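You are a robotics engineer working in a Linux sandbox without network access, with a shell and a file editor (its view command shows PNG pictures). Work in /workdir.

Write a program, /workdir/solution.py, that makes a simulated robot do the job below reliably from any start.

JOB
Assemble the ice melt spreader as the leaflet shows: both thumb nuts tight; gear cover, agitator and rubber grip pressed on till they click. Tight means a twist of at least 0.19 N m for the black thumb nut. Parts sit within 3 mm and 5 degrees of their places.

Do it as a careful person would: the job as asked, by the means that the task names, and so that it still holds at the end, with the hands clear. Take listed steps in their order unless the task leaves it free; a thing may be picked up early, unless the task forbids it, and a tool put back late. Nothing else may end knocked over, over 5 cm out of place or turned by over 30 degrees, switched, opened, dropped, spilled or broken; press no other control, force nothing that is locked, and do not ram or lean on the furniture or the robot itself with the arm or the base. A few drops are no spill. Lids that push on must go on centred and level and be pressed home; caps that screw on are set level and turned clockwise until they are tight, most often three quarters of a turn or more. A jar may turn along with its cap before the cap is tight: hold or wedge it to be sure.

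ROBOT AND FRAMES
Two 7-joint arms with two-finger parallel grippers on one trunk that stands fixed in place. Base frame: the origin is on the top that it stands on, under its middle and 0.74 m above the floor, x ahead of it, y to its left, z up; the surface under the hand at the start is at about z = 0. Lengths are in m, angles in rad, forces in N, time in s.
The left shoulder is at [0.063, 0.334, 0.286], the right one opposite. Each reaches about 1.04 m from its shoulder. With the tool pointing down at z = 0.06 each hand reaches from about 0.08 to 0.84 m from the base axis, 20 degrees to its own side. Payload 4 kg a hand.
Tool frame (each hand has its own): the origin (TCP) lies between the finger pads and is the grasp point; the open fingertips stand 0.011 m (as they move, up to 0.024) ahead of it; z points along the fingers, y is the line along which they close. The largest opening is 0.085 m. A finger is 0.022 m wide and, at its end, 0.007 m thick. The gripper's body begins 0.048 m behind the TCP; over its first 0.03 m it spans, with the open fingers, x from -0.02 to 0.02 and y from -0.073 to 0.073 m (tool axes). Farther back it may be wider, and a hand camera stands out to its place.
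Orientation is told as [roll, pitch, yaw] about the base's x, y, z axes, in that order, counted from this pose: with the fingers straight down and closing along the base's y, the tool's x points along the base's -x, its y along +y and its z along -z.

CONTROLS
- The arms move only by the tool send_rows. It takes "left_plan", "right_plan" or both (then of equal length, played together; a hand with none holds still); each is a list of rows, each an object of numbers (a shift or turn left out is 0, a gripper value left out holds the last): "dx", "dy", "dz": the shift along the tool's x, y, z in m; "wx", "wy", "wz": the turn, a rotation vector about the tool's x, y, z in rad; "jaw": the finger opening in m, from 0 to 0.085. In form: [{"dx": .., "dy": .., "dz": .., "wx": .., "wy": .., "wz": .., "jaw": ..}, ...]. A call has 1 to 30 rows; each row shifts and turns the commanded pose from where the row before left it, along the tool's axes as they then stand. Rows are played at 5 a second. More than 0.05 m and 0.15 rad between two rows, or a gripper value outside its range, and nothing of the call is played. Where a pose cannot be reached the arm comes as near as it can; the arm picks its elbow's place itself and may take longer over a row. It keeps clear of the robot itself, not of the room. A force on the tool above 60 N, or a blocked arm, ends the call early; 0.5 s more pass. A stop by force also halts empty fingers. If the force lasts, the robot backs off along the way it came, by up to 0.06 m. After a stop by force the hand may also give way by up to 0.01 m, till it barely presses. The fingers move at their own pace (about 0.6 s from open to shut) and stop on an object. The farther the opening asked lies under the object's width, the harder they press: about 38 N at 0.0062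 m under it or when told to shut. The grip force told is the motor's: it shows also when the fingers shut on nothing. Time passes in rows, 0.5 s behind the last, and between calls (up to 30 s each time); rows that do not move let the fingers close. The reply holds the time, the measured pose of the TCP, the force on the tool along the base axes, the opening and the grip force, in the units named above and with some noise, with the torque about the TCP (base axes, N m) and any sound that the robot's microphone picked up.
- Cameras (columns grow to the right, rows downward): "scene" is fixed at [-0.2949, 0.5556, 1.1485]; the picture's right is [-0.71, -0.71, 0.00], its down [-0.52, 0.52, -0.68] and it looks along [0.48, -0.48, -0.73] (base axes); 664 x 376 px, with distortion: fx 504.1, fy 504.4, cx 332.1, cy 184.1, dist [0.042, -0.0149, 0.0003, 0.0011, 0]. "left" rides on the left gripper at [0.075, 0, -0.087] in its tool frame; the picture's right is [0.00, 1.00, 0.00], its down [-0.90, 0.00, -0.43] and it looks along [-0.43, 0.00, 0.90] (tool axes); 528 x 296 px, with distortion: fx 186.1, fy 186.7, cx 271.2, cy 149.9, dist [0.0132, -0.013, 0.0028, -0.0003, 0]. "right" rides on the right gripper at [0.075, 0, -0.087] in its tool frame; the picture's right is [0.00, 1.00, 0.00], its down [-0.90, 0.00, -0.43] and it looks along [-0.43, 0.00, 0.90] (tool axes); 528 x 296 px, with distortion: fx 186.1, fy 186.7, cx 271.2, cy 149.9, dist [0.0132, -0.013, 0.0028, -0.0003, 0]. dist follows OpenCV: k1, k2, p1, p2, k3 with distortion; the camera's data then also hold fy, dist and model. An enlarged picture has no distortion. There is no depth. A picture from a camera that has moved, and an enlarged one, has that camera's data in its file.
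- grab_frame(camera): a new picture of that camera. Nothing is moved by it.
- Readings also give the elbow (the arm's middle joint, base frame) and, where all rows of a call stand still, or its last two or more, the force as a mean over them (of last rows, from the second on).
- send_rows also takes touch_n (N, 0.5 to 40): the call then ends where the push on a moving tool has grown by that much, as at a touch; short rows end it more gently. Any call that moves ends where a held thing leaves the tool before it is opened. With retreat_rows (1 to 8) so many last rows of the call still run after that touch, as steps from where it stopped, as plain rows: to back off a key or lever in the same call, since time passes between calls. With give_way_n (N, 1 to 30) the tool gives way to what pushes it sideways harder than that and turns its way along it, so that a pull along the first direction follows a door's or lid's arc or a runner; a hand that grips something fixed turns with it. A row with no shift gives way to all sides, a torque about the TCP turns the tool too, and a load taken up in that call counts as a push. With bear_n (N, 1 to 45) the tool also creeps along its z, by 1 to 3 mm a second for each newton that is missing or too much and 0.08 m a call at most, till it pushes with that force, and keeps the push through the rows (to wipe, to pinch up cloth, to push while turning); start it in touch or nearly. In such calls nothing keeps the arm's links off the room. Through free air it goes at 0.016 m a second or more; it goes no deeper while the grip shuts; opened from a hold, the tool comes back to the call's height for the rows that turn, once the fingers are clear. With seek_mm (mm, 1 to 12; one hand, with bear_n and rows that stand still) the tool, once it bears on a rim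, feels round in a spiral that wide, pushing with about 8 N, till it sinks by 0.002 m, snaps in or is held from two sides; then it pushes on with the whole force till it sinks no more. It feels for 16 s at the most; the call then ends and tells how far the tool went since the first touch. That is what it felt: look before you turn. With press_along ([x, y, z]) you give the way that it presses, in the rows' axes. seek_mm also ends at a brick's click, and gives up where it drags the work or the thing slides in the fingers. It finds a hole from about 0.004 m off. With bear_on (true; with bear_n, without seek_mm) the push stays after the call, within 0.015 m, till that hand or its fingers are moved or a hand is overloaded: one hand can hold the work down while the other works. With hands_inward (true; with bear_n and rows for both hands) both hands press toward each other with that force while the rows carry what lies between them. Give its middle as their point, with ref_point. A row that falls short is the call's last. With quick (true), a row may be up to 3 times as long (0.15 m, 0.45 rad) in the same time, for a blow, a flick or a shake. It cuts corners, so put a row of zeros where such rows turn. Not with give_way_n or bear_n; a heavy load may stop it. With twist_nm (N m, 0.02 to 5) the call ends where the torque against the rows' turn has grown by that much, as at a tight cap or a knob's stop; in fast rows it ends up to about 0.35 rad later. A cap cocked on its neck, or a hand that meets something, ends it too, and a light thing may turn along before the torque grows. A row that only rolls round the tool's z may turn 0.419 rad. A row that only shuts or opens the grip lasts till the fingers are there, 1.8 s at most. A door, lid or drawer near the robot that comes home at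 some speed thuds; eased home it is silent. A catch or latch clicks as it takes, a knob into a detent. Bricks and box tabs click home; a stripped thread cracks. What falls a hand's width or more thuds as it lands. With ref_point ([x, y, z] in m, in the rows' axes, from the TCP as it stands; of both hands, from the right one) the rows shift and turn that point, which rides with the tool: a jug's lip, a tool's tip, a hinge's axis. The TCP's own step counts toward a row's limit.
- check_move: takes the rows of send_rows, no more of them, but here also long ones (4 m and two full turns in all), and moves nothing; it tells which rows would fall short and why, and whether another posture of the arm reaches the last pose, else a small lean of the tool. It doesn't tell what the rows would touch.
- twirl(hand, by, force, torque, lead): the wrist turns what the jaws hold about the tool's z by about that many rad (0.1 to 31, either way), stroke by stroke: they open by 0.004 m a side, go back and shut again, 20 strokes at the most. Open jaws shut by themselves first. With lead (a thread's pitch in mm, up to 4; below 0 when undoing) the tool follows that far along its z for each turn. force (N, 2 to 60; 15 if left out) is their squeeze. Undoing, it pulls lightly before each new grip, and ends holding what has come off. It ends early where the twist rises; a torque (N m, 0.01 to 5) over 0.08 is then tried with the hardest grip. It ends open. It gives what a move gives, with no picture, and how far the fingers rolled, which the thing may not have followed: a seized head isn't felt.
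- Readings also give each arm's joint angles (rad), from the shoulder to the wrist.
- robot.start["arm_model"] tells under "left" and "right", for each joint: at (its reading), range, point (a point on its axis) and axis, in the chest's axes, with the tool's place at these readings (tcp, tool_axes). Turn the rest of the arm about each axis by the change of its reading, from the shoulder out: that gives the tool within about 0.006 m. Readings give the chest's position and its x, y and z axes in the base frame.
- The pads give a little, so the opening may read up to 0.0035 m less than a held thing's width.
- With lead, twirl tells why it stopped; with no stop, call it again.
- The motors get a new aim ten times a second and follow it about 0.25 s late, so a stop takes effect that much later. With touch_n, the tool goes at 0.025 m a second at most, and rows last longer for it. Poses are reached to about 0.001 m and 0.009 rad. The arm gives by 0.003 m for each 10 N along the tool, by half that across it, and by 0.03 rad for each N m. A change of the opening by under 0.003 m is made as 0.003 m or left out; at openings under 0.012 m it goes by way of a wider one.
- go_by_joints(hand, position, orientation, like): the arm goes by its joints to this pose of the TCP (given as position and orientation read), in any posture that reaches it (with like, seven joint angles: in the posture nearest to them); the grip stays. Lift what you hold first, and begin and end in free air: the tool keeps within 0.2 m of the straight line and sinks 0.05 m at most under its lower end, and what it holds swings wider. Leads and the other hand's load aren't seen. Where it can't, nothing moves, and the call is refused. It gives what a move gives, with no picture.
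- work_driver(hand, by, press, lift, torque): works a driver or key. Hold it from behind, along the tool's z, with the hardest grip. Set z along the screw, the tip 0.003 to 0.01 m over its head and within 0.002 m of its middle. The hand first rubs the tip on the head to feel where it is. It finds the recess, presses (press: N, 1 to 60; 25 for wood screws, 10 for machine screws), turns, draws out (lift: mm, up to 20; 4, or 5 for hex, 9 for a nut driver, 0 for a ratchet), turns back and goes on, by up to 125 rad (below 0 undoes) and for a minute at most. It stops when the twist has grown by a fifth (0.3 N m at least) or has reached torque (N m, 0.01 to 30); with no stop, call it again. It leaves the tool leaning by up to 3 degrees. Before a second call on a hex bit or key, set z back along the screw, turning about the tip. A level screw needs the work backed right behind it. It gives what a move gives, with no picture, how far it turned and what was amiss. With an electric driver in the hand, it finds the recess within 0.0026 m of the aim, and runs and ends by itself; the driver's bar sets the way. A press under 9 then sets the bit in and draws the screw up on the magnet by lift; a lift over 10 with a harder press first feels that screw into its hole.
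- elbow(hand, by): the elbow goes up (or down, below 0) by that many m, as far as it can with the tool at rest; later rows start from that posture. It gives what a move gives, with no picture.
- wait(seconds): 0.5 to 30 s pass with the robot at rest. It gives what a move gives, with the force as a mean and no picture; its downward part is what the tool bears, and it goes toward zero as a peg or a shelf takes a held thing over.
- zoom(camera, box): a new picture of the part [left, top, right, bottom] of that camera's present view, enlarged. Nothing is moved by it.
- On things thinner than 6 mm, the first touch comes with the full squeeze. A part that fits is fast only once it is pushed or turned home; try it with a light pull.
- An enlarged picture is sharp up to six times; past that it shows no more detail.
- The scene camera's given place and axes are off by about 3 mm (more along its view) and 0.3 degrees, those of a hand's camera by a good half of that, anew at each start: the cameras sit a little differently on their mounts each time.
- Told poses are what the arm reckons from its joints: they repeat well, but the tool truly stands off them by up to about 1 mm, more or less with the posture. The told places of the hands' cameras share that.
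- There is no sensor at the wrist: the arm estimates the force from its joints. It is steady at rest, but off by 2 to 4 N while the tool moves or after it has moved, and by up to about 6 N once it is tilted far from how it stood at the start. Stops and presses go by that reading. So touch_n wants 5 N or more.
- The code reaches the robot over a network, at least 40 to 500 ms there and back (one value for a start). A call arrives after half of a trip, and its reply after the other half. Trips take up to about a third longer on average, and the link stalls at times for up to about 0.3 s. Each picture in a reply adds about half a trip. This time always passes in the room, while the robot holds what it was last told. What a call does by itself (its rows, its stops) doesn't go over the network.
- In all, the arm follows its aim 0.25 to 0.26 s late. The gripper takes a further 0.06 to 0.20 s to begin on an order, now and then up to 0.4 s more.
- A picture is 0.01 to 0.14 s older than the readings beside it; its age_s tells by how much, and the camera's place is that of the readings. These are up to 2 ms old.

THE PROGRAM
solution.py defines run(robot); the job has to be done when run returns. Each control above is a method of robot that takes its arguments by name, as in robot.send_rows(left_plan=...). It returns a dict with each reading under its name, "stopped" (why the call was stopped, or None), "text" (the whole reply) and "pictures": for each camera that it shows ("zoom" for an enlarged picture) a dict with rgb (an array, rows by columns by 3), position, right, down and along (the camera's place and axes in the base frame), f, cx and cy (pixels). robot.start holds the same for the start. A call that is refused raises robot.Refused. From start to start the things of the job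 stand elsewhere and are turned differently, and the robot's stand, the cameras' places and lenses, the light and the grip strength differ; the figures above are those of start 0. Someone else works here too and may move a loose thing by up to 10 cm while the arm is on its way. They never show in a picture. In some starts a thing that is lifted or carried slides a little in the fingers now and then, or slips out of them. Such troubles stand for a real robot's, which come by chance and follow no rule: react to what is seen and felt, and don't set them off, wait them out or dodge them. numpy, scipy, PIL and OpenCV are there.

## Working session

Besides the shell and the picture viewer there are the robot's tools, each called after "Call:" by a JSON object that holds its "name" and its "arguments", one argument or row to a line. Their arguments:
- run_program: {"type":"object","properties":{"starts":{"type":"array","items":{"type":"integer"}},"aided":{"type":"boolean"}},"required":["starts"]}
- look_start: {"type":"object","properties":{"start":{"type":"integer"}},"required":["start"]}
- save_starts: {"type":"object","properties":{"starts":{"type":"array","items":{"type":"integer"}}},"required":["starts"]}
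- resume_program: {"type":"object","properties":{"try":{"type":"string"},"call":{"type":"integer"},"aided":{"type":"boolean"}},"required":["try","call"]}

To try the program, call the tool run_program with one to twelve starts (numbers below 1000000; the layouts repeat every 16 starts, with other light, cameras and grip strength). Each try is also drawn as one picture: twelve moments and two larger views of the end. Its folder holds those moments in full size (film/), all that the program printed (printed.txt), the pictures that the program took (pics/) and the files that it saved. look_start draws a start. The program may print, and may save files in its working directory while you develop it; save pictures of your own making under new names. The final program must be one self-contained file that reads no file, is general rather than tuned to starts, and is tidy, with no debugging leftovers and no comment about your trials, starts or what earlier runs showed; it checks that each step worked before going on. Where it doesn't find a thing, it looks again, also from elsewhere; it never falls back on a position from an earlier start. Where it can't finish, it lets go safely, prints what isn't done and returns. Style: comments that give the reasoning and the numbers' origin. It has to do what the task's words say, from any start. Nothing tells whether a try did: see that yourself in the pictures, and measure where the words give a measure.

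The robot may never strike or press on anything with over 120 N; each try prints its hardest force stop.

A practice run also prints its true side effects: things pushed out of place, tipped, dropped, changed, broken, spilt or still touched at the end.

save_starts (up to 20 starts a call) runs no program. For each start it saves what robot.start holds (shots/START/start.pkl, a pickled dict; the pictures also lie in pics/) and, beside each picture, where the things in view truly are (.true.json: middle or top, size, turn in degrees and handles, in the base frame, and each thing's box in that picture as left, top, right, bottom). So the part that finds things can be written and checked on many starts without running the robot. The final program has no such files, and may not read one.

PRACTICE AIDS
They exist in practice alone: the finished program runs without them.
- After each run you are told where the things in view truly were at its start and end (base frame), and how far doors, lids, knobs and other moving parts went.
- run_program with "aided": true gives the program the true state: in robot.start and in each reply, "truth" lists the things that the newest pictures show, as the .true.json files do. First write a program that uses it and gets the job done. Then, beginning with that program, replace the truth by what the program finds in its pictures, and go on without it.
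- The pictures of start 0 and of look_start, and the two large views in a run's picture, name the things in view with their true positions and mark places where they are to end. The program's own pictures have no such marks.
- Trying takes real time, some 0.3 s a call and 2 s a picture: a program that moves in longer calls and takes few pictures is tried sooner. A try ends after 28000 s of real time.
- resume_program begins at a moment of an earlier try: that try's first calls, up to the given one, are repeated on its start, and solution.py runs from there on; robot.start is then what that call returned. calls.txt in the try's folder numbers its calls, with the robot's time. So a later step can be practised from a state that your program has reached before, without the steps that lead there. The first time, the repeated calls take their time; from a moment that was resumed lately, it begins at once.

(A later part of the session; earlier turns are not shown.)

```bash
cd /workdir; cat src/e_motion.py
```

```text
# ---------------------------------------------------------------- moving

class Trouble(Exception):
    """A step did not go as it should; it is tried again from what is then seen."""


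class Askew(Trouble):
    """The part sits so badly in the fingers that it has to be put down and taken anew."""


class Refusal(Trouble):
    """The robot would not make a move."""


class Thing:
    """Something in the room, with its pose once that is known."""

    def __init__(self, name, shape, margin=2 * MM):
        self.name, self.shape, self.margin = name, shape, margin
        self.pose = None
        self.set_shape(shape)

    def set_shape(self, shape):
        self.shape, self.outline, self.corners = shape, shape.outline(), np.vstack(shape.solids())
        self.middle = (self.outline.min(0) + self.outline.max(0)) / 2
        self.radius = np.linalg.norm(self.outline - self.middle, axis=1).max() + 5 * MM

    def centre(self, T=None):
        return apply(self.pose if T is None else T, self.middle)


class Room:
    """All that the hands must keep off."""

    def __init__(self):
        self.things = []
        self.wall = None        # a pose on the table's far edge whose x axis points into the wall

    def clearance(self, balls, skip=()):
        """The least free space around these balls, less each obstacle's margin; 0.05 m at most."""
        centres, radii = balls[:, :3], balls[:, 3]
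        # Only the fingertips have any business near the table.
        least = min(0.05, np.min(centres[:, 2] - radii - 0.2 * (radii - 4 * MM)))
        if self.wall is not None:
            # A shelf juts out from the wall to 0.11 m before the table's edge, from 0.55 m up.
            # The wall's direction is taken from the leaflet, which stands askew by up to 5 degrees;
            # the 2 cm of free air on all long ways cover part of that doubt.
            local = apply(inv(self.wall), centres)
            ahead = -local[:, 0] - np.maximum(0.08 * np.abs(local[:, 1]) - 0.02, 0)
            before, below = ahead - 0.115, 0.54 - centres[:, 2]
            shelf = np.hypot(np.maximum(before, 0), np.maximum(below, 0)) + np.minimum(np.maximum(before, below), 0)
            least = min(least, np.min(np.minimum(ahead + 0.01, shelf) - radii))
        for thing in self.things:
            if thing.pose is None or thing in skip:
                continue
            near = np.linalg.norm(centres - thing.centre(), axis=1) - radii - thing.radius - thing.margin < least
            if near.any():
                gaps = thing.shape.distance(apply(inv(thing.pose), centres[near])) - radii[near]
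                least = min(least, gaps.min() - thing.margin)
        return least


def gap(a, b):
    """The least distance between two sets of balls."""
    return float(np.min(cdist(a[:, :3], b[:, :3]) - a[:, 3:] - b[:, 3]))


class Hand:
    """One arm with its gripper and camera."""

    def __init__(self, robot, name, room):
        self.robot, self.name, self.room, self.other = robot, name, room, None
        start = robot.start
        chest = pose(np.array(start['chest axes'], float).T, start['chest position'])
        self.arm = Kinematics(start['arm_model'][name], chest)
        column = Thing(name + ' column', Shape().tube(47, 0, 335), 6 * MM)
        column.pose = shift(*self.arm.shoulder[:2])
        self.column = column
        self.shoulder = np.r_[self.arm.shoulder, 0.06][None]       # a ball that stays even when the arm leans away
        room.things.append(column)
        self.lens = View(start['pictures'][name])
        self.held, self.hold = None, None   # the part in the fingers, and its pose in the tool frame
        self.grasp, self.first_hold = None, None    # the hold as it was planned, and as it first came out
        self.calibrated, self.refused = False, []   # refused: postures, each with that of the other arm
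        self.way_back = None                        # where the tool stood before a move that was blocked
        self.note(start)
        self.aim, self.jaw, self.settled = self.tool, WIDE, True
        self.mount = inv(self.tool) @ self.lens.pose        # the camera's pose in the tool frame

    # -- readings

    def note(self, reply):
        self.reply = reply
        angles = Rotation.from_euler('xyz', reply[self.name + '_orientation'])
        self.tool = pose(angles.as_matrix(), reply[self.name + '_position']) @ DOWN
        self.q = np.array(reply[self.name + '_joint angles'], float)
        self.width = reply[self.name + '_width']
        self.force, self.twist = np.array(reply[self.name + '_ft_force'], float), reply[self.name + '_torque'][2]
        if self.held:
            self.held.pose = self.tool @ self.hold

    def call(self, control, **arguments):
        try:
            reply = getattr(self.robot, control)(**arguments)
        except self.robot.Refused as refusal:
            raise Refusal(f'the {self.name} arm refused {control}: {refusal}') from None
        # A snap is told once, in whichever reply comes next; a picture's reply has no readings.
        if self.held and 'snap' in reply.get('heard', ''):
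            self.held.clicked = True
        before = self.tool
        if control not in ('grab_frame', 'zoom'):
            self.note(reply)
            self.other.note(reply)
            self.settled = False
        trace(self, control, arguments, reply)  # DEV
        if 'blocked' in str(reply.get('stopped')):
            self.aim, self.way_back = self.tool, before
            raise Trouble(f'the {self.name} arm was blocked')
        # The jaws are told to go well under a part's width, and only the part keeps them from it.
        if self.held and self.width < self.jaw + 1.2 * MM:
            part, self.held, self.aim = self.held, None, self.tool
            dropped(self, part, reply)  # DEV
            part.fall()
            raise Trouble(f'the {part.name} has slipped out')
        return reply

    def settle(self):
        """The arm creeps on by some 0.5 mm after a call has returned."""
        if not self.settled:
            self.call('wait', seconds=0.5)
        self.settled = True

    # -- looking

    def screens(self, tool, jaw, load=None):
        """What hides the room from the hand's camera: the fingers and a load (shape, pose in the tool)."""
        return [(finger_screen(jaw), tool)] + ([(load[0], tool @ load[1])] if load else [])

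    def held_shape(self):
        return self.held.squeezed(self.hold[1, :3], self.width)

    def load(self):
        return (self.held_shape(), self.hold) if self.held else None

    def camera(self, tool, jaw, load=None):
        """The camera as it would be with the tool there."""
        return Camera(tool @ self.mount, self.lens.f, self.lens.centre, self.lens.size,
                      self.screens(tool, jaw, load))

    def look(self, points=None, border=0.0):
        """A new picture: the whole view, or enlarged to hold these points with a border around."""
        self.settle()
        if points is None:
            picture = self.call('grab_frame', camera=self.name)['pictures'][self.name]
        else:
            box = zoom_box(self.camera(self.tool, self.width), points, border)
            picture = self.call('zoom', camera=self.name, box=box)['pictures']['zoom']
        # The camera's told place stands about 1 mm off the tool's, so it is reckoned from the tool.
        view = View(picture, self.tool @ self.mount, self.screens(self.tool, self.width, self.load()))
        keep(view, picture)  # DEV
        return view

    def calibrate(self):
        """Finds how the camera truly sits on the hand, from the empty fingers that it sees."""
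        if self.calibrated or self.held:
            return
        pads = pad_shape(self.width)
        views = [self.look(apply(self.tool, (0, side * (self.width / 2 + 3 * MM), -0.008)), 0.018) for side in (-1, 1)]
        for view in views:
            view.screens = []
        eye = views[0].pose
        guess = sweep(views, pads, [self.tool], grid(8 * MM, 0.7 * MM, np.eye(3)), 0.7 * MM)[0][1]
        T = refine(views, pads, guess, (2 * MM,) * 3 + (0.004,) * 3, eye, reach=1 * MM)
        note('pads', support(views, pads, T)[0], T, self.tool, views, pads, ())  # DEV
        if support(views, pads, T)[0] > 0.8:
            self.mount, self.calibrated = inv(T) @ eye, True

    # -- checking moves beforehand

    def balls(self, q, jaw):
        """The tool's pose and the balls of the arm; the first three lie at its own column."""
        tool, links = self.arm.link_balls(q)
        hand = hand_balls(round(jaw, 3))
        return tool, np.vstack([links, np.c_[apply(tool, hand[:, :3]), hand[:, 3]]])

    def clearance(self, q, jaw, skip=(), load=None, avoid=None):
        """The least free space around the arm, and around a load (thing, pose in the tool), in posture q."""
        tool, balls = self.balls(q, jaw)
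        skip = [*skip, self.held]
        least = min(self.room.clearance(balls[9:], skip), self.room.clearance(balls[:9], skip + [self.column]),
                    gap(balls[16:], balls[:7]))
        if load:
            points = apply(tool @ load[1], load[0].outline)
            points = np.c_[points, np.full(len(points), 4 * MM)]
            least = min(least, self.room.clearance(points, skip + [load[0]]), gap(points, balls[:9]))
            balls = np.vstack([balls, points])
        if avoid is not None:
            least = min(least, gap(balls, avoid) - 0.02)
        return least

    def line_clearance(self, poses, jaw, skip=()):
        """The least free space along straight moves through poses; negative if the arm can't follow."""
        least, last = 1.0, None
        for A, B in zip(poses, poses[1:]):
            count = 2 + int(norm(B[:3, 3] - A[:3, 3]) / 0.025)
            for share in np.linspace(0, 1, count)[(0 if last is None else 1):]:
                # The margin leaves room for the elbow, which wanders a little in straight moves.
                q = self.arm.solve(between(A, B, share), 0.15)
                if q is None or (last is not None and np.abs(q - last).max() > 1.0):
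                    return -1.0
                least, last = min(least, self.clearance(q, jaw, skip, avoid=self.other.shoulder)), q
                if least < 0:
                    return least
        return least

    def free_share(self, move, least):
        """What share of a move by rows leaves the arm's links this much room, or as much as they have."""
        now, *later = (self.room.clearance(self.balls(q, self.width)[1][:16], [self.column, self.held])
                       for q in (self.q, *self.arm.following(self.q, move)))
        return np.cumprod(np.array(later) > min(least, now - 2 * MM)).mean()

    # -- moves

    def move(self, goal, step=0.03, jaw=None, still=0, **options):
        """Goes straight to goal, in rows of at most step, and stands still for some rows more."""
        start = self.aim
        # The robot does not feel the room with its links till they lean on it. The balls are some 10 mm too fat.
        if self.free_share(inv(start) @ goal, -5 * MM) < 1:
            raise Trouble(f'the {self.name} arm has no room to move')
        count = max(1, int(np.ceil(max(norm(goal[:3, 3] - start[:3, 3]) / step, norm(rotvec(inv(start) @ goal)) / 0.1))))
        poses = [between(start, goal, i / count) for i in range(count + 1)]
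        rows = [dict(zip(('dx', 'dy', 'dz', 'wx', 'wy', 'wz'), np.r_[D[:3, 3], rotvec(D)].tolist()))
                for D in (inv(A) @ B for A, B in zip(poses, poses[1:]))] + [{'dz': 0.0}] * still
        if jaw is not None:
            rows[0]['jaw'] = self.jaw = float(jaw)
        for first in range(0, len(rows), 30):
            reply = self.call('send_rows', **{self.name + '_plan': rows[first:first + 30]}, **options)
            if reply['stopped']:
                break
        # Rows count from the commanded pose; a stop or a press sets that to where the tool is.
        self.aim = self.tool if reply['stopped'] or 'bear_n' in options else goal
        self.settled = still >= 3 and not reply['stopped']
        return reply

    def reach(self, goal, step=5 * MM, point=(0, 0, 0), within=1.5 * MM, force=8):
        """Goes straight to goal through free air, and corrects until this point of the tool is there."""
        for attempt in range(4):
            if self.move(goal, step, still=3, touch_n=force)['stopped']:
                raise Trouble(f'the {self.name} hand met something: {self.reply["stopped"]}')
            miss = apply(self.tool, point) - apply(goal, point)
            twist = rotvec(self.tool @ inv(goal))
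            if norm(miss) > 12 * MM or norm(twist) > 0.1:
                self.aim = self.tool
                raise Trouble(f'the {self.name} arm fell short')
            if norm(miss[:2]) < within and abs(miss[2]) < 1.5 * MM and norm(twist) < 0.012:
                break
            # The arm lands on a grid of about 1 mm and 0.01 rad, so a full correction overshoots.
            if attempt < 3:
                self.aim = pose(turn(*twist * (norm(twist) > 0.009))[:3, :3] @ goal[:3, :3], goal[:3, 3] + 0.7 * miss)

    def jaws(self, opening):
        self.jaw = float(np.clip(opening, 0, WIDE))
        return self.call('send_rows', **{self.name + '_plan': [{'jaw': self.jaw}, {'dz': 0.0}, {'dz': 0.0}]})

    def room_to_roll(self, angle):
        """How much of this roll of the tool the arm has room for. While the wrist is far from its middle,
        the robot lets the elbow sink aside with each roll, so that is raised again where room runs short."""
        if self.free_share(turn(z=angle), 10 * MM) < 1:
            self.call('elbow', hand=self.name, by=0.1)
        return angle * max(self.free_share(turn(z=angle), 10 * MM), 0.2)

    def follow(self, path):
        """Goes by the joints through these postures."""
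        for end in path:
            # Short legs leave the robot no choice of its own about the way between.
            count = 1 + int(np.abs((end - self.q) * (1, 1, 1, 0.8, 0.6, 0.6, 0.25)).max() / 0.9)
            for q in np.linspace(self.q, end, count + 1)[1:]:
                self.leg(q)

    def leg(self, q, splits=2):
        """Goes to the posture q. Where the robot finds no way there, it often finds one for each half."""
        goal = self.arm.forward(q)[0]
        angles = Rotation.from_matrix((goal @ DOWN)[:3, :3]).as_euler('xyz')
        try:
            reply = self.call('go_by_joints', hand=self.name, position=goal[:3, 3].tolist(),
                              orientation=angles.tolist(), like=q.tolist())
        except Refusal:
            log('REFUSED', f1(self.q, 1, 2), '->', f1(q, 1, 2), traceback.format_exc().split('refused go_by_joints')[-1].strip()[:200])  # DEV
            if not splits:
                self.refused.append((q, self.other.q))
                raise
            self.leg((self.q + q) / 2, splits - 1)
            return self.leg(q, splits - 1)
        if reply['stopped'] or norm(self.tool[:3, 3] - goal[:3, 3]) > 0.01:
            self.aim = self.tool
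            raise Trouble(f'the {self.name} arm was stopped on its way: {reply["stopped"]}')
        self.aim = goal

    def rests(self):
        """Postures with the hand high, all round: from leaning right back to hanging 0.4 m out, and
        stretched upward, which gets an arm past the shelf where its shoulder stands close to the wall."""
        bends = ((-0.85, 1.7, 1.85), (-0.35, 2.1, 1.39), (-0.05, 1.95, 1.24), (0.3, 1.55, 1.29), (-0.55, 0.6, 0.4))
        return [np.array([azimuth, rise, 0, bend, 0, flex, 0]) * self.arm.signs
                for azimuth in np.arange(-165, 166, 15) * DEG for rise, bend, flex in bends]

    def route(self, goal, other):
        """The shortest chain of postures to goal through free air, with the other arm in posture other."""
        avoid = self.other.balls(other, self.other.width)[1]
        refused = [q for q, theirs in self.refused if norm(theirs - other) < 0.3]

        @functools.lru_cache(None)
        def room(q):
            return self.clearance(np.array(q), self.width, load=self.held and (self.held, self.hold), avoid=avoid)

        ends = [(self.arm.forward(q)[0], room(tuple(q))) for q in (self.q, goal)]

        def roomy(q):
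            """2 cm of free air; less only close to an end of the way that has less itself."""
            tool = self.arm.forward(q)[0][:3, 3]
            if any(norm(q - bad) < min(0.2, 0.5 * norm(self.q - bad)) for bad in refused):
                return False
            return room(tuple(q)) >= min([0.02] + [left - 2 * MM + 0.15 * norm(tool - T[:3, 3]) for T, left in ends])

        def free(a, b):
            count = 2 + int(np.abs((b - a) * (0.8, 0.8, 0.5, 0.6, 0.3, 0.3, 0.12)).max() / 0.02)
            return all(roomy(a + (b - a) * i / count) for i in sorted(range(1, count), key=lambda i: -(i & -i)))

        if norm(goal - self.q) < 0.02 or free(self.q, goal):
            return [goal]
        nearby = [self.arm.solve(shift(z=z) @ T) for T, _ in ends for z in (-0.04, 0.05, 0.11, 0.2)]
        nodes = np.array([self.q, goal] + [q for q in nearby + self.rests() if q is not None and roomy(q)])
        lengths = 0.3 + np.linalg.norm((nodes[:, None] - nodes) * (1, 1, 1, 1, 0.5, 0.5, 0.15), axis=2)
        lengths[0, 1], good = np.inf, set()
        # Legs are checked only once the shortest chain uses them.
        for _ in range(500):
            before = dijkstra(lengths, indices=0, return_predecessors=True)[1]
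            if before[1] < 0:
                break
            chain = [1]
            while chain[0] != 0:
                chain.insert(0, before[chain[0]])
            for leg in zip(chain, chain[1:]):
                if leg not in good and not free(*nodes[list(leg)]):
                    lengths[leg] = lengths[leg[::-1]] = np.inf
                    break
                good.add(leg)
            else:
                return list(nodes[chain[1:]])
        return None

    def retreats(self, postures):
        """Where this arm may wait while the other one takes these postures, the best place first.
        None stands for where it is."""
        wanted = np.vstack([self.other.balls(q, WIDE)[1][::2] for q in postures])
        present = self.other.balls(self.other.q, WIDE)[1]

        def room(q):
            """The shoulder cannot get out of the way, so the free space counts only farther out."""
            balls = self.balls(q, self.width)[1]
            return min(gap(balls[3:], wanted), 0.06 + 3 * gap(balls[1:3], wanted))

        # Each arm keeps to its own side, where it is seldom in the way.
        spots = [(min(room(q), 0.16) - 0.1 * abs(q[1] + 0.85) - 0.03 * abs(q[0]) - 0.1 * (abs(q[3]) < 1), q)
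                 for q in self.rests() if room(q) > 0.05 and self.clearance(q, self.width, avoid=present) > 0.02]
        # Neighbours tend to fail alike, so only places that differ are kept.
        chosen = []
        for _, q in sorted(spots, key=FIRST, reverse=True):
            chosen += [q] * all(norm(q - kept) > 0.7 for kept in chosen)
        return [None] * (room(self.q) > 0.09) + chosen[:8]

    def travel(self, T, later=()):
        """Goes to the pose T through free air; the other arm makes way for it and for later poses."""
        wanted = [self.arm.solve(pose) for pose in (T, *later)]
        if wanted[0] is None:
            raise Trouble(f'the {self.name} arm cannot reach its goal')
        for drawn_in in (False, True):
            for spot in self.other.retreats([q for q in wanted if q is not None]):
                mine = self.route(wanted[0], self.other.q if spot is None else spot)
                theirs = [] if spot is None or mine is None else self.other.route(spot, self.q)
                if mine is not None and theirs is not None:
                    # The robot has its own idea of a free way; where it refuses one, the next is tried.
                    with contextlib.suppress(Refusal):
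                        self.other.follow(theirs)
                        return self.follow(mine)
            # The arms may block each other; then this one draws in first.
            paths = (self.route(spot, self.other.q) for spot in self.retreats([self.other.q]) if spot is not None)
            self.follow([] if drawn_in else next(filter(None, paths), []))
        stuck(self, wanted)  # DEV
        raise Trouble(f'the {self.name} arm finds no free way')


def strain(hand, q):
    """A cost for postures near the ends of the joints' ranges, or with the arm stretched or folded."""
    free = np.minimum(q - hand.arm.limits[:, 0], hand.arm.limits[:, 1] - q)
    return float(6 * np.sum(np.maximum(0.6 - free, 0) ** 2) + 0.5 * (abs(q[3]) - 1.7) ** 2)


def zoom_box(camera, points, border):
    """The part of the camera's view that holds these points; beyond six times it gains no detail."""
    pixels = camera.project(np.atleast_2d(points))
    low, high = np.clip(pixels.min(0), 0, camera.size), np.clip(pixels.max(0), 0, camera.size)
    span = high - low + 2 * border / camera.pixel(np.mean(np.atleast_2d(points), axis=0))
    half = camera.size / 2 * np.clip((span / camera.size).max(), 1 / 6, 0.98)
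    middle = np.clip((low + high) / 2, half, camera.size - half)
    return np.r_[middle - half, middle + half].tolist()
```

```bash
cd /workdir; cat src/i_steps.py
```

```text
# ---------------------------------------------------------------- taking a part and putting it in

PITCH = 1.25 * MM   # the studs are M8
TIGHT = 0.23        # N m: the 0.19 asked for, and the noise in the mean of three readings


class Bench(Planner):
    """The assembling of the spreader."""

    def __init__(self, robot):
        super().__init__(robot)
        self.busy = self.hands[0]       # the hand that has worked last

    # -- measuring the assembly

    def fit_body(self, views, radius=5 * MM, without=None):
        """Finds the assembly anew in close views. The table's height is free, as each posture errs."""
        shape, others = self.assembly(without), [(without.shape, without.pose)] if without else []
        freedom = np.array([3 * MM, 3 * MM, 0.5 * MM, 0.002, 0.002, 0.03])
        level = upright(*self.body.pose[:2, 3], heading(self.body.pose))
        # Close pictures may show little more than the part in the hand, and then they prove nothing.
        if support(views, shape, level, others)[1] < 50:
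            return
        # It shows three quarters of its edges as a rule. With fewer, it may have been pushed farther.
        share, T = 0, level
        for radius, spins in ((radius, np.array([0, -1, 1]) * radius / 0.1), (30 * MM, np.arange(-8, 9) * 3 * DEG)):
            if share < 0.68:
                found = locate(views, shape, level, freedom, lambda T: T @ shift(z=0.06), radius, spins, others)
                share, T = found if found[0] > share + 0.05 else (share, T)
        note('body', share, T, level, views, shape, others)  # DEV
        latest, count = support(views[-2:], shape, T, others)
        if share < SURE or (count > 50 and latest < SURE):
            self.body.lost = True
            raise Trouble('the spreader body is not where it was')
        self.set_body(T)

    def look_at_body(self, hand, point):
        """A picture of the whole assembly, and a closer one of the place around point."""
        outline = apply(self.body.pose, self.assembly().outline())
        return [hand.look(outline, 5 * MM), hand.look(point, 30 * MM)]

    def fit_spindle(self, views):
        """The spindle stands loose in its bushing, so its lean is measured for itself."""
        spindle = self.parts[0]
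        others = [(self.assembly(spindle), self.body.pose)]
        pivot = self.body.pose @ shift(z=30 * MM)
        fits = []
        for x, y in grid(0.05, 0.025)[:, :2] if len(self.mounted()) < 3 else [(0, 0)]:
            guess = nudge(self.body.pose @ spindle.seat, (0, 0, 0, x, y, 0), pivot)
            T = refine(views, spindle.shape, guess, (0.2 * MM, 0.2 * MM, 0.3 * MM, 0.02, 0.02, 0), pivot, others)
            fits.append((support(views, spindle.shape, T, others)[0], T))
        share, T = max(fits, key=lambda fit: fit[0])
        note('spindle', share, T, self.body.pose @ spindle.seat, views, spindle.shape, others, (0, 0, 0.117))  # DEV
        if share > SURE:
            spindle.pose, spindle.fitted = T, inv(self.body.pose) @ T

    # -- taking

    def fit_part(self, part, views, radius):
        spins = np.array([0, -1, 1]) * radius / 0.08 if part.period or lean(part.pose) > 0.1 else (0.0,)
        others = self.around(part, part.centre())
        share, T = locate(views, part.shape, part.pose, part.freedom(), part.fit_frame, radius, spins, others)
        note(part.name, share, T, part.pose, views, part.shape, others)  # DEV
        if support(views[-1:], part.shape, T, others)[0] < SURE:
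            part.lost = True
            raise Trouble(f'the {part.name} is not where it was')
        part.pose = T
        # Closer by, the fingers hide the ends by which a part differs from its look-alike.
        if radius > 10 * MM and part.fitted is None:
            part.pose = self.right_way_round(part, part.shape, views, T, others)
            if part.pose is not T:
                raise Trouble(f'the {part.name} lies the other way round')

    def grip(self, hand, part, grasp):
        """Goes down on a part, looking at it from three heights, and shuts the fingers on it."""
        hand.travel(raised(part.pose @ grasp.pose, HOVER), [part.pose @ grasp.pose])
        views = []
        for height, radius in ((HOVER, 14 * MM), (0.035, 4 * MM), (0.0, 2 * MM)):
            if height == HOVER:
                hand.calibrate()
                hand.jaws(part.opening(grasp))
            elif height > 0:
                hand.reach(raised(part.pose @ grasp.pose, height))
            else:
                hand.reach(part.pose @ grasp.pose, step=4 * MM, within=0.8 * MM)
            views = views[-1:] + [hand.look(apply(part.pose, part.outline), radius + 4 * MM)]
            self.fit_part(part, views, radius)
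        hand.jaws(max(grasp.width - 9 * MM, 0))
        say(f'width {hand.width / MM:.1f} of {grasp.width / MM:.1f}')  # DEV
        if not hand.jaw + 1.2 * MM < hand.width < grasp.width + 3 * MM:
            part.lost = True
            raise Trouble(f'the {part.name} is not between the fingers')

    def take(self, hand, part, grasp):
        """Grips a part and finds how it sits in the fingers."""
        self.grip(hand, part, grasp)
        # The fingers bring what they grip to their middle, and it still stands as high as before.
        hold = inv(hand.tool) @ part.pose
        part.pose = hand.tool @ shift(y=-(hold @ grasp.pose)[1, 3]) @ hold
        hand.held, hand.hold, hand.grasp, part.fitted = part, inv(hand.tool) @ part.pose, grasp, None
        views = [hand.look(apply(part.pose, part.outline), 5 * MM).bare()]
        T = refine(views, hand.held_shape(), part.pose, (1 * MM, 1 * MM, 0.1 * MM, 0.01, 0.01, 0.05), part.fit_frame(part.pose),
                   self.around(part, part.centre()))
        note('gripped', support(views, hand.held_shape(), T, self.around(part, part.centre()))[0], T, part.pose, views, hand.held_shape(), self.around(part, part.centre()), axes=hand.tool)  # DEV
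        hand.hold = hand.first_hold = inv(hand.tool) @ T

    def lift(self, hand):
        hand.move(raised(hand.aim, 0.02), step=5 * MM)
        hand.move(raised(hand.aim, HOVER - 0.02))

    def fit_hold(self, hand, views=()):
        """Measures how the part sits in the fingers. One camera cannot tell a shift along its line of
        sight, so the fit keeps to the hold known so far unless the part has plainly slid or swung down."""
        part = hand.held
        hand.settle()
        known, shape = hand.tool @ hand.first_hold, hand.held_shape()
        views = [view.bare() for view in (hand.look(apply(known, part.outline), 10 * MM), *views)]
        others = [(self.assembly(), self.body.pose)]
        pads = hand.tool @ shift(z=fingertip(hand.width) - 5 * MM)
        frame = shift(*pads[:3, 3])
        freedom = (0.3 * MM, 0.3 * MM, 1.5 * MM, 0.02, 0.02, 0.04)
        down = unit(pads[2, 1] * pads[:3, 1] - UP)
        swings = [nudge(known, (0, 0, 0, 0, angle, 0), pads) for angle in np.arange(-7, 8) * 3 * DEG]
        slid = sweep(views[:1], shape, swings, np.arange(-8, 22)[:, None] * MM * down, 1.5 * MM, others)
        fits = [refine(views, shape, T, freedom, frame, others) for _, T in [(0, known)] + slid]
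        shares = [support(views, shape, T, others)[0] for T in fits]
        best = int(np.argmax(np.array(shares) + 0.1 * (np.arange(len(fits)) == 0)))
        note('hold' + ' SLID' * (best > 0), shares[best], fits[best], known, views, shape, others, axes=hand.tool)  # DEV
        if shares[best] < SURE:
            raise Askew(f'the {part.name} is askew in the fingers')
        part.pose, hand.hold = fits[best], inv(hand.tool) @ fits[best]
        if best > 0:
            hand.first_hold = hand.hold

    # -- putting in

    def target(self, part, seat):
        """The point on the assembly that the part meets first."""
        return apply(self.body.pose, seat[:3, 3] + part.guides[0] * UP + 24 * MM * UP * (part.name == 'gear cover'))

    def viewpoint(self, hand, part, seat):
        """A pose near the one over the seat from which the camera sees past the part in the hand."""
        over = raised(self.body.pose @ seat @ inv(hand.hold), self.over_seat(part, seat))
        spot = self.target(part, seat)
        ring = spot + grid(12 * MM, 4 * MM)
        toward = unit((spot - hand.camera(over, hand.width).eye) * (1, 1, 0))
        across = np.cross(UP, toward)
        options = []
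        for ahead, side, up in itertools.product((0, 0.02, 0.04, 0.06, 0.08), (0, -0.03, 0.03), (0.005, 0.03, 0.06)):
            T = shift(*(ahead * toward + side * across + up * UP)) @ over
            seen = hand.camera(T, hand.width, hand.load()).clear(ring).mean()
            options.append((0.3 * (1 - seen) + ahead + 1.5 * abs(side) + up, T))
        for _, T in sorted(options, key=lambda option: option[0]):
            q = hand.arm.solve(T, 0.15)
            if q is not None and hand.clearance(q, hand.width, load=(part, hand.hold)) > 4 * MM:
                return T
        raise Trouble(f'there is no room to look at the place of the {part.name}')

    def bring(self, hand, part, seat):
        """Carries the part to a little above its first guide, measuring both on the way."""
        hand.travel(self.viewpoint(hand, part, seat), [self.body.pose @ seat @ inv(hand.hold)])
        self.fit_hold(hand)
        if not part.usable(hand.hold):
            raise Askew(f'the {part.name} has slid in the fingers')
        views = self.look_at_body(hand, self.target(part, seat))
        self.fit_body(views, 12 * MM)
        if part.on_spindle:
            self.fit_spindle(views)
        hand.reach(raised(self.body.pose @ seat @ inv(hand.hold), self.over_seat(part, seat)))
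        if self.over_seat(part, seat) > part.guides[0] + 0.03:
            hand.reach(raised(self.body.pose @ seat @ inv(hand.hold), part.guides[0] + 0.02))
        views += self.look_at_body(hand, self.target(part, seat))
        self.fit_body(views, 2 * MM)
        if part.on_spindle:
            self.fit_spindle(views)

    def sight(self, hand):
        """Measures the assembly and the part in the same pictures, so that the camera's errors drop out."""
        part = hand.held
        hand.settle()
        views = [hand.look(apply(self.body.pose, self.assembly().outline()), 5 * MM),
                 hand.look(apply(part.pose, part.outline), 20 * MM)]
        self.fit_body(views, 2 * MM)
        self.fit_hold(hand, views)

    def height(self, hand, seat):
        """How far the part in the hand is above its seat."""
        return hand.held.pose[2, 3] - (self.body.pose @ seat)[2, 3]

    def lower(self, hand, depth, force=6, step=1.5 * MM):
        """Goes down by depth or till the part touches. Tells whether it touched."""
        return bool(hand.move(raised(hand.aim, -depth), step=step, touch_n=force)['stopped'])

    def goal(self, part, seat, guide):
        """The part's pose where it meets this guide; the first may be the top of the leaning spindle."""
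        T = raised(self.body.pose @ seat, guide)
        if part.on_spindle and guide == part.guides[0]:
            T[:2, 3] = apply(self.parts[0].pose, (0, 0, 117 * MM))[:2]
        return T

    def show(self, hand, part, seat, guide, label):  # DEV
        G = self.goal(part, seat, guide); B = self.body.pose[:3, :3]  # DEV
        say(f'{label} h {self.height(hand, seat) / MM:.1f} off {f1(((part.pose - G)[:3, 3] @ B)[:2])} rot {f1(rotvec(part.pose @ inv(G)) @ B, 1 / DEG)}')  # DEV

    def pass_guide(self, hand, part, seat, guide):
        """Brings the part past a guide. Where it lands on it, it is lifted and tried a little aside."""
        for attempt, aside in enumerate(part.asides(guide)):
            goal = shift(*self.body.pose[:3, :3] @ aside) @ self.goal(part, seat, guide)
            hand.reach(raised(goal, 2.5 * MM) @ inv(hand.hold), step=3 * MM, point=hand.hold[:3, 3], within=0.4 * MM)
            touched = self.lower(hand, 2.5 * MM + part.dip, force=6 + 2 * (attempt > 1), step=0.8 * MM)
            self.show(hand, part, seat, guide, f'  {guide / MM:.0f} ' + ('touch' if touched else 'free'))  # DEV
            through = guide - part.dip + 2 * MM
            # A nut does not slip over its stud: its thread starts at the very top.
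            if isinstance(part, Nut):
                return
            # The crank is held so far from its collars that it swivels in the fingers before a touch is felt.
            if isinstance(part, Crank) or (attempt % 3 == 0 and self.height(hand, seat) >= through):
                self.sight(hand)
                self.show(hand, part, seat, guide, '  seen')  # DEV
            if self.height(hand, seat) < through:
                return
        part.lead = 0.0     # it may be the wrong way round after all
        raise Trouble(f'the {part.name} does not go on')

    def hook_on(self, hand, cover, seat):
        """The cover's skirt has 0.3 mm of play on the gearbox, less than the arm can aim. So it is tipped
        by 3 degrees, its low corner is hooked over the gearbox's and drawn against it, which lines the two
        up, and then it is swung level."""
        for side in (-1, 1) * 3:
            out = unit(np.array([-1.0, side, 0]))       # the crank's gear keeps the spindle from leaning to +x
            tip = turn(*np.cross(UP, out) * 3 * DEG)
            start, *moves = (raised(self.body.pose @ seat, height * MM) @ shift(*out * aside * MM) @ T @ inv(hand.hold)
                             for height, aside, T in ((11, 1.7, tip), (5.2, 1.7, tip), (5.2, -1, tip), (1.5, -1, np.eye(4))))
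            hand.reach(start, step=3 * MM, point=hand.hold[:3, 3], within=0.5 * MM, force=18)
            for T in moves:
                hand.move(T, step=0.6 * MM, still=1, touch_n=16)
            self.show(hand, cover, seat, 6 * MM, '  hooked')  # DEV
            if cover.clicked or self.height(hand, seat) < 4.4 * MM:
                return
            hand.move(raised(hand.aim, 7 * MM), step=2 * MM)
            self.sight(hand)
        raise Trouble(f'the {cover.name} does not go on')

    def put_in(self, hand, part, seat):
        """Threads the part over its guides."""
        self.bring(hand, part, seat)
        for guide in part.guides:
            if self.height(hand, seat) > guide + 0.03:
                self.lower(hand, self.height(hand, seat) - guide - 8 * MM, step=3 * MM)
                self.sight(hand)
                self.show(hand, part, seat, guide, '  seen')  # DEV
            if isinstance(part, Cover) and guide == part.guides[1]:
                self.hook_on(hand, part, seat)
            else:
                self.pass_guide(hand, part, seat, guide)

    def put_home(self, hand, part, seat):
        """Brings the part down onto its seat, presses or screws it fast, and lets go.
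        Gives the height above the seat at which it was felt to stop."""
        if self.height(hand, seat) > 0.025:
            hand.move(raised(self.body.pose @ seat, 15 * MM) @ inv(hand.hold), step=3 * MM, touch_n=6)
        if not isinstance(part, Nut):
            self.lower(hand, self.height(hand, seat) + 5 * MM)
< truncated 53 characters > DEV
        for force in (20, 33, 40) if part.clicks else ():
            if not part.clicked:
                self.lower(hand, self.height(hand, seat) + 0.014, force)
                hand.move(hand.tool, still=1)
                self.show(hand, part, seat, 0, f"pressed {force} {part.clicked}")  # DEV
        felt = self.height(hand, seat)
        hand.held, part.fitted = None, inv(self.body.pose) @ part.pose
        if isinstance(part, Nut):
            self.screw_down(hand, part)
        else:
            hand.jaws(hand.width + 7 * MM)
        hand.move(raised(hand.aim, 0.01), step=5 * MM)
        hand.move(raised(hand.aim, 0.05))
        return felt

    def measure(self, hand, part, seat, sure=SURE):
        """Finds a part that has been let go at or somewhat above its seat. Gives its offset from that."""
        views = self.look_at_body(hand, part.centre())
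        self.fit_body(views, without=part)
        others, goal = [(self.assembly(part), self.body.pose)], self.body.pose @ seat
        spins = [spun(goal, angle, goal[:3, 3]) for angle in np.arange(-3, 4) * 4 * DEG * part.stands]
        guesses = sweep(views, part.shape, spins, np.arange(0, part.guides[0] + 3 * MM, MM)[:, None] * UP, 1.5 * MM, others, 2)
        fits = [refine(views, part.shape, T, (0.7 * MM, 0.7 * MM, 2 * MM, 0.03, 0.03, 0.1), part.fit_frame(T), others)
                for T in [goal, *part.misses(goal), *(guess for _, guess in guesses)]]
        share, T = max(((support(views, part.shape, T, others)[0] + 0.03 * (T is fits[0]), T) for T in fits), key=FIRST)
        note('check', share, T, goal, views, part.shape, others, axes=self.body.pose)  # DEV
        if share < sure:
            part.fall()
            raise Trouble(f'the {part.name} is not at its place')
        part.pose, part.fitted, part.lost, part.fallen = T, inv(self.body.pose) @ T, False, False
        return (T - goal)[:3, 3], rotvec(T @ inv(goal))

    # -- the thumb nuts

    def screw_down(self, hand, nut):
        """Runs the nut down its stud, some six turns, and tightens it."""
        first = heading(hand.aim @ DOWN) + nut.swing
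        for _ in range(8):
            # One short stroke at a time keeps the elbow and the camera within the room that was planned for.
            for _ in range(6):
                stroke = hand.room_to_roll(wrap(heading(hand.aim @ DOWN) - first) + 2 * nut.swing)
                # With this light squeeze the fingers slip on a seated nut before they could turn the body along.
                stopped = hand.call('twirl', hand=hand.name, by=stroke, force=12, torque=0.08, lead=PITCH / MM)['stopped']
                hand.aim = hand.tool
                hand.jaws(nut.width + 14 * MM)
                hand.move(hand.aim @ turn(z=wrap(heading(hand.aim @ DOWN) - first)))
                if stopped:
                    break
            height = self.measure(hand, nut, nut.seat)[0][2]
            say(f"twirled {str(stopped)[:40]} h {height / MM:.1f} q {f1(hand.q, 1, 2)}")  # DEV
            if height > nut.guides[0] + 2 * MM:
                raise Trouble(f'the {nut.name} has not caught its thread')
            axis = raised(self.body.pose @ nut.seat, max(height, 0))[:3, 3]
            hand.room_to_roll(2 * nut.swing)
            hand.reach(upright(*axis[:2], first, axis[2]) @ pinch(0, nut.width, nut.tips + 1), within=0.6 * MM)
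            if height < (4 * MM if stopped else 0.5 * MM) and self.tighten(hand, nut):
                return
        raise Trouble(f'the {nut.name} does not get tight')

    def tighten(self, hand, nut):
        """Turns the nut on with the hardest grip, and tells whether the twist has reached TIGHT.

        Under a slow twist the body creeps round on the table, whereas it stands up to brisk strokes of
        0.4 N m, the more so as the hand bears down on it by 3 mm. The twist is read at rest after each
        stroke, as it is too noisy while the arm moves; by then it has eased, so the reading errs low."""

        def stroke():
            hand.move(hand.aim @ turn(z=0.099))
            return hand.twist

        idle, twists = np.mean([stroke() for _ in range(6)]), []
        hand.jaws(0)
        if hand.width < nut.width - 5 * MM:
            raise Trouble(f'the {nut.name} is not between the fingers')
        hand.move(raised(hand.aim, -3 * MM), step=1.5 * MM)
        # Weak fingers slip and bite again on each of the nut's 12 lobes; 16 strokes pass three of those.
        while len(twists) < 16 and np.sum(twists[-3:]) < 3 * TIGHT:
            twists.append(stroke() - idle)
        stroke()        # one more, for good measure
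        say(f'grip {hand.reply[hand.name + "_finger_force"]:.0f} idle {idle:.2f} twists', f1(twists, 1, 2), f'Fz {hand.force[2]:.0f}')  # DEV
        hand.move(raised(hand.aim, 3 * MM), step=1.5 * MM)
        hand.jaws(nut.width + 14 * MM)
        hand.move(hand.aim @ turn(z=-0.099 * len(twists)))
        return np.sum(twists[-3:]) >= 3 * TIGHT or np.mean(sorted(twists)[-6:]) >= TIGHT

    # -- the whole job

    def set_down(self, hand, T):
        """Puts the part in the hand down on the table at the pose T."""
        part, planned = hand.held, T @ inv(hand.hold)
        hand.travel(raised(planned, HOVER), [planned])
        with contextlib.suppress(Askew):
            self.fit_hold(hand)
        # The hand makes up for a swing of the part only if it has room; else the part tips as it touches down.
        goal = T @ inv(hand.hold)
        if hand.line_clearance([hand.aim, raised(goal, 15 * MM), goal], hand.width + 16 * MM) < 0:
            goal = raised(planned, max(-apply(planned @ hand.hold, part.corners)[:, 2].min(), 0))
        hand.reach(raised(goal, 15 * MM))
        self.lower(hand, 30 * MM)
        tipped = part.tipped(part.pose)
        part.pose, hand.held = part.lying(part.pose), None
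        hand.jaws(hand.width + 16 * MM)
        hand.move(raised(hand.aim, HOVER))
        # On its side it may roll or tip, and a part that has been righted may yet be upside down.
        if part.fallen or tipped > 8 * DEG:
            part.fall()
            self.rise(hand)

    def drag(self, part):
        """Draws a part out of a corner that leaves no room for the fingers, with their shut tips set on its top."""
        hand, T, way = self.dragging(part)
        say(f'== {part.name}: dragged by {hand.name}, tilt {lean(T @ DOWN) / DEG:.0f} way {f1(way)}')  # DEV
        self.busy, before = hand, part.centre()
        hand.travel(raised(T, HOVER), [T])
        hand.calibrate()
        self.fit_part(part, [hand.look(apply(part.pose, part.outline), 18 * MM)], 14 * MM)
        T = shift(*part.centre() - before) @ T
        part.pose = shift(*way) @ part.pose
        part.fall()
        hand.jaws(0)
        hand.reach(raised(T, 8 * MM))
        if self.lower(hand, 16 * MM):
            hand.move(shift(*way) @ hand.aim, step=3 * MM, bear_n=6, press_along=(-hand.tool[2, :3]).tolist())
        hand.move(raised(hand.aim, 0.02), step=5 * MM)
        self.rise(hand)

    def carry(self, part, hand, grasp, T):
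        say(f'== {part.name}: carried by {hand.name}, tilts {lean(part.pose @ grasp.pose @ DOWN) / DEG:.0f} {lean(T @ grasp.pose @ DOWN) / DEG:.0f} w {grasp.width / MM:.0f} cost {grasp.cost:.1f} to {f1(T[:2, 3], n=0)} lean {lean(part.pose) / DEG:.0f} -> {lean(T) / DEG:.0f}')  # DEV
        self.busy = hand
        self.take(hand, part, grasp._replace(fits=False))
        self.lift(hand)
        self.set_down(hand, T)

    def put_aside(self, hand):
        """Frees a hand of its part, on whatever free spot it reaches."""
        part, takes = hand.held, [(0, hand, hand.grasp._replace(pose=inv(hand.hold)))]
        self.passages.clear()
        # If the part has slid up or swung, the fingertips reach the table first, and it is let go just above.
        for rest, height in itertools.product(part.stages(part.pose), (0, 6 * MM, 12 * MM)):
            for options in filter(None, self.put_downs(part, takes, raised(rest, height))):
                return self.set_down(hand, options[0][-1])
        raise Trouble(f'there is no room to put the {part.name} down')

    def push_body(self, hand, grasp, T):
        self.grip(hand, self.body, grasp)
        hand.move(T @ inv(self.body.pose) @ hand.aim, step=4 * MM, touch_n=20)
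        self.set_body(hand.tool @ inv(grasp.pose))
        hand.jaws(self.body.opening(grasp))
        self.lift(hand)
        self.fit_body(self.look_at_body(hand, self.body.centre()), 12 * MM)

    def fetch(self, part):
        """Takes a part up with the hand and the grasp that put it in best."""
        for _ in range(4):
            if part.fallen:
                righting = self.righting(part)
                if righting:
                    self.carry(part, *righting)
                else:
                    self.drag(part)
                self.find([part])
        self.passages.clear()
        cost, hand, grasp = (0, None, None) if part.fallen else self.plan(part, part.pose)
        # Setting a part down and taking it anew is worth it where the hand would lean far.
        detour = cost > AWKWARD and not part.is_on() and (self.detour(part, EASY) or self.detour(part, min(cost - 1, 9)))
        if detour:
            self.carry(part, *detour)
            self.passages.clear()
            cost, hand, grasp = self.plan(part, part.pose)
        if hand is None:
            if part.fitted is None and not self.takes(part, part.pose, part.grasps()):
                self.drag(part)
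            raise Trouble(f'no hand can bring the {part.name} to its place')
        say(f'== {part.name}: {hand.name}, tilt {np.degrees(lean(part.pose @ grasp.pose @ DOWN)):.0f} cost {cost:.1f}')  # DEV
        self.busy = hand
        self.take(hand, part, grasp)

    def install(self, part):
        """One attempt at a part, from wherever it is: on the table, in a hand, or not quite in its place."""
        self.find([self.body])
        # A part that slips right over its seat falls onto it.
        if part.lost and part.fallen and norm((inv(self.body.pose) @ part.pose - part.seat)[:2, 3]) < 10 * MM:
            with contextlib.suppress(Trouble):
                part.pose = self.body.pose @ self.nearest_seat(part)
                self.measure(self.busy, part, self.nearest_seat(part), part.plain)
        self.find([part, self.body])
        push = None if self.body.placed else self.better_stand()
        if push:
            self.busy = push[0]
            self.push_body(*push)
        self.body.placed = True
        was_on = part.is_on()
        if not self.busy.held:
            self.fetch(part)
        hand = self.busy
        cost, seat = self.best_seat(hand, part, hand.grasp)
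        if was_on:
            seat = self.nearest_seat(part)
            angle = rotvec(self.body.pose @ seat @ inv(part.pose))[2] if part.period else 0
            hand.move(spun(hand.aim, angle, part.pose[:3, 3]), touch_n=8)
        elif cost == np.inf:
            raise Askew(f'the {part.name} cannot be put in as it is held')
        else:
            self.lift(hand)
            self.put_in(hand, part, seat)
        felt = self.put_home(hand, part, seat)
        offset, turned = self.measure(hand, part, seat)
        say(f'checked {f1(offset)} rot {f1(turned, 1 / DEG)}')  # DEV
        if part.clicks and not part.clicked:
            raise Trouble(f'the {part.name} has not clicked')
        # Touch tells the height to 2 mm and a look from above to 3 mm, whereas a part that has caught
        # on something stands at least 6 mm too high.
        if not (part.clicked or min(felt, offset[2]) < 3 * MM and offset[2] < 6 * MM and norm(offset[:2]) < 2.5 * MM):
            raise Trouble(f'the {part.name} is not home')
        # Five degrees are allowed. From 2.8 on it is worth one try to do better, if the hand has room.
        self.passages.clear()
        angle = abs(turned[2]) if part.period else 0
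        if angle > 4 * DEG or angle > 2.8 * DEG and not was_on and self.plan(part, part.pose)[1]:
            raise Trouble(f'the {part.name} is turned')
        part.fitted = seat
        if part is self.parts[0]:
            part.set_shape(spindle_shape(faces=()))
        hand.jaws(WIDE)

    def rise(self, hand):
        """Takes a hand straight up out of its work, letting go of all but a part that it carries."""
        hand.settle()
        hand.aim = hand.tool
        if hand.held and hand.held.clicked:
            hand.held.fitted, hand.held = inv(self.body.pose) @ hand.held.pose, None
        if not hand.held:
            hand.jaws(hand.width + 8 * MM)
        if hand.way_back is not None:
            back, hand.way_back = hand.way_back, None
            hand.move(back, step=0.01, touch_n=15)
        for _ in range(8):
            free = hand.clearance(hand.q, hand.width, load=hand.held and (hand.held, hand.hold)) > 0.04 and hand.tool[2, 3] > 0.2
            # The arm stays under the shelf.
            up = raised(hand.aim, 0.04)
            if free or hand.arm.solve(up, 0.05) is None or hand.free_share(inv(hand.aim) @ up, 10 * MM) < 1:
                break
            hand.move(raised(hand.aim, 0.04), step=0.01)
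        if not hand.held:
            hand.jaws(WIDE)

    def fit(self, part):
        """Gets a part into its place; after each mishap it goes on from what is then seen."""
        trouble = None
        for attempt in range(12):
            try:
                if trouble:
                    self.rise(self.busy)
                    self.mishaps[self.busy, part] = min(2 * self.mishaps[self.busy, part] + 0.4, 5)
                    if self.busy.held and (isinstance(trouble, Askew) or attempt % 2 == 0 or not self.busy.grasp.fits):
                        self.put_aside(self.busy)
                return self.install(part)
            except Trouble as found:
                trouble = found
                print(f'Mishap: {trouble}.')
                log('MISHAP', trouble, traceback.format_exc())  # DEV
        raise trouble

    def withdraw(self):
        """Leaves the hands empty and clear of the work."""
        hand = self.busy
        with contextlib.suppress(Trouble):
            self.rise(hand)
            if hand.held:
                self.put_aside(hand)
        with contextlib.suppress(Trouble):
            if hand.held:
                self.lower(hand, hand.tool[2, 3], step=5 * MM)
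                hand.held = None
            self.rise(hand)


def run(robot):
    bench = Bench(robot)
    STATE['bench'] = bench; load_truth(robot)  # DEV
    left = list(bench.parts)
    try:
        bench.find_leaflet()
        bench.search(bench.missing(), apply(bench.leaflet.pose, (-0.35, 0, 0)))
        while left:
            bench.fit(left[0])
            left.pop(0)
    except Trouble as trouble:
        print(f'Given up, as {trouble}. Not fitted: {", ".join(part.name for part in left)}.')
    else:
        print('The spreader is assembled.')
    bench.withdraw()
```

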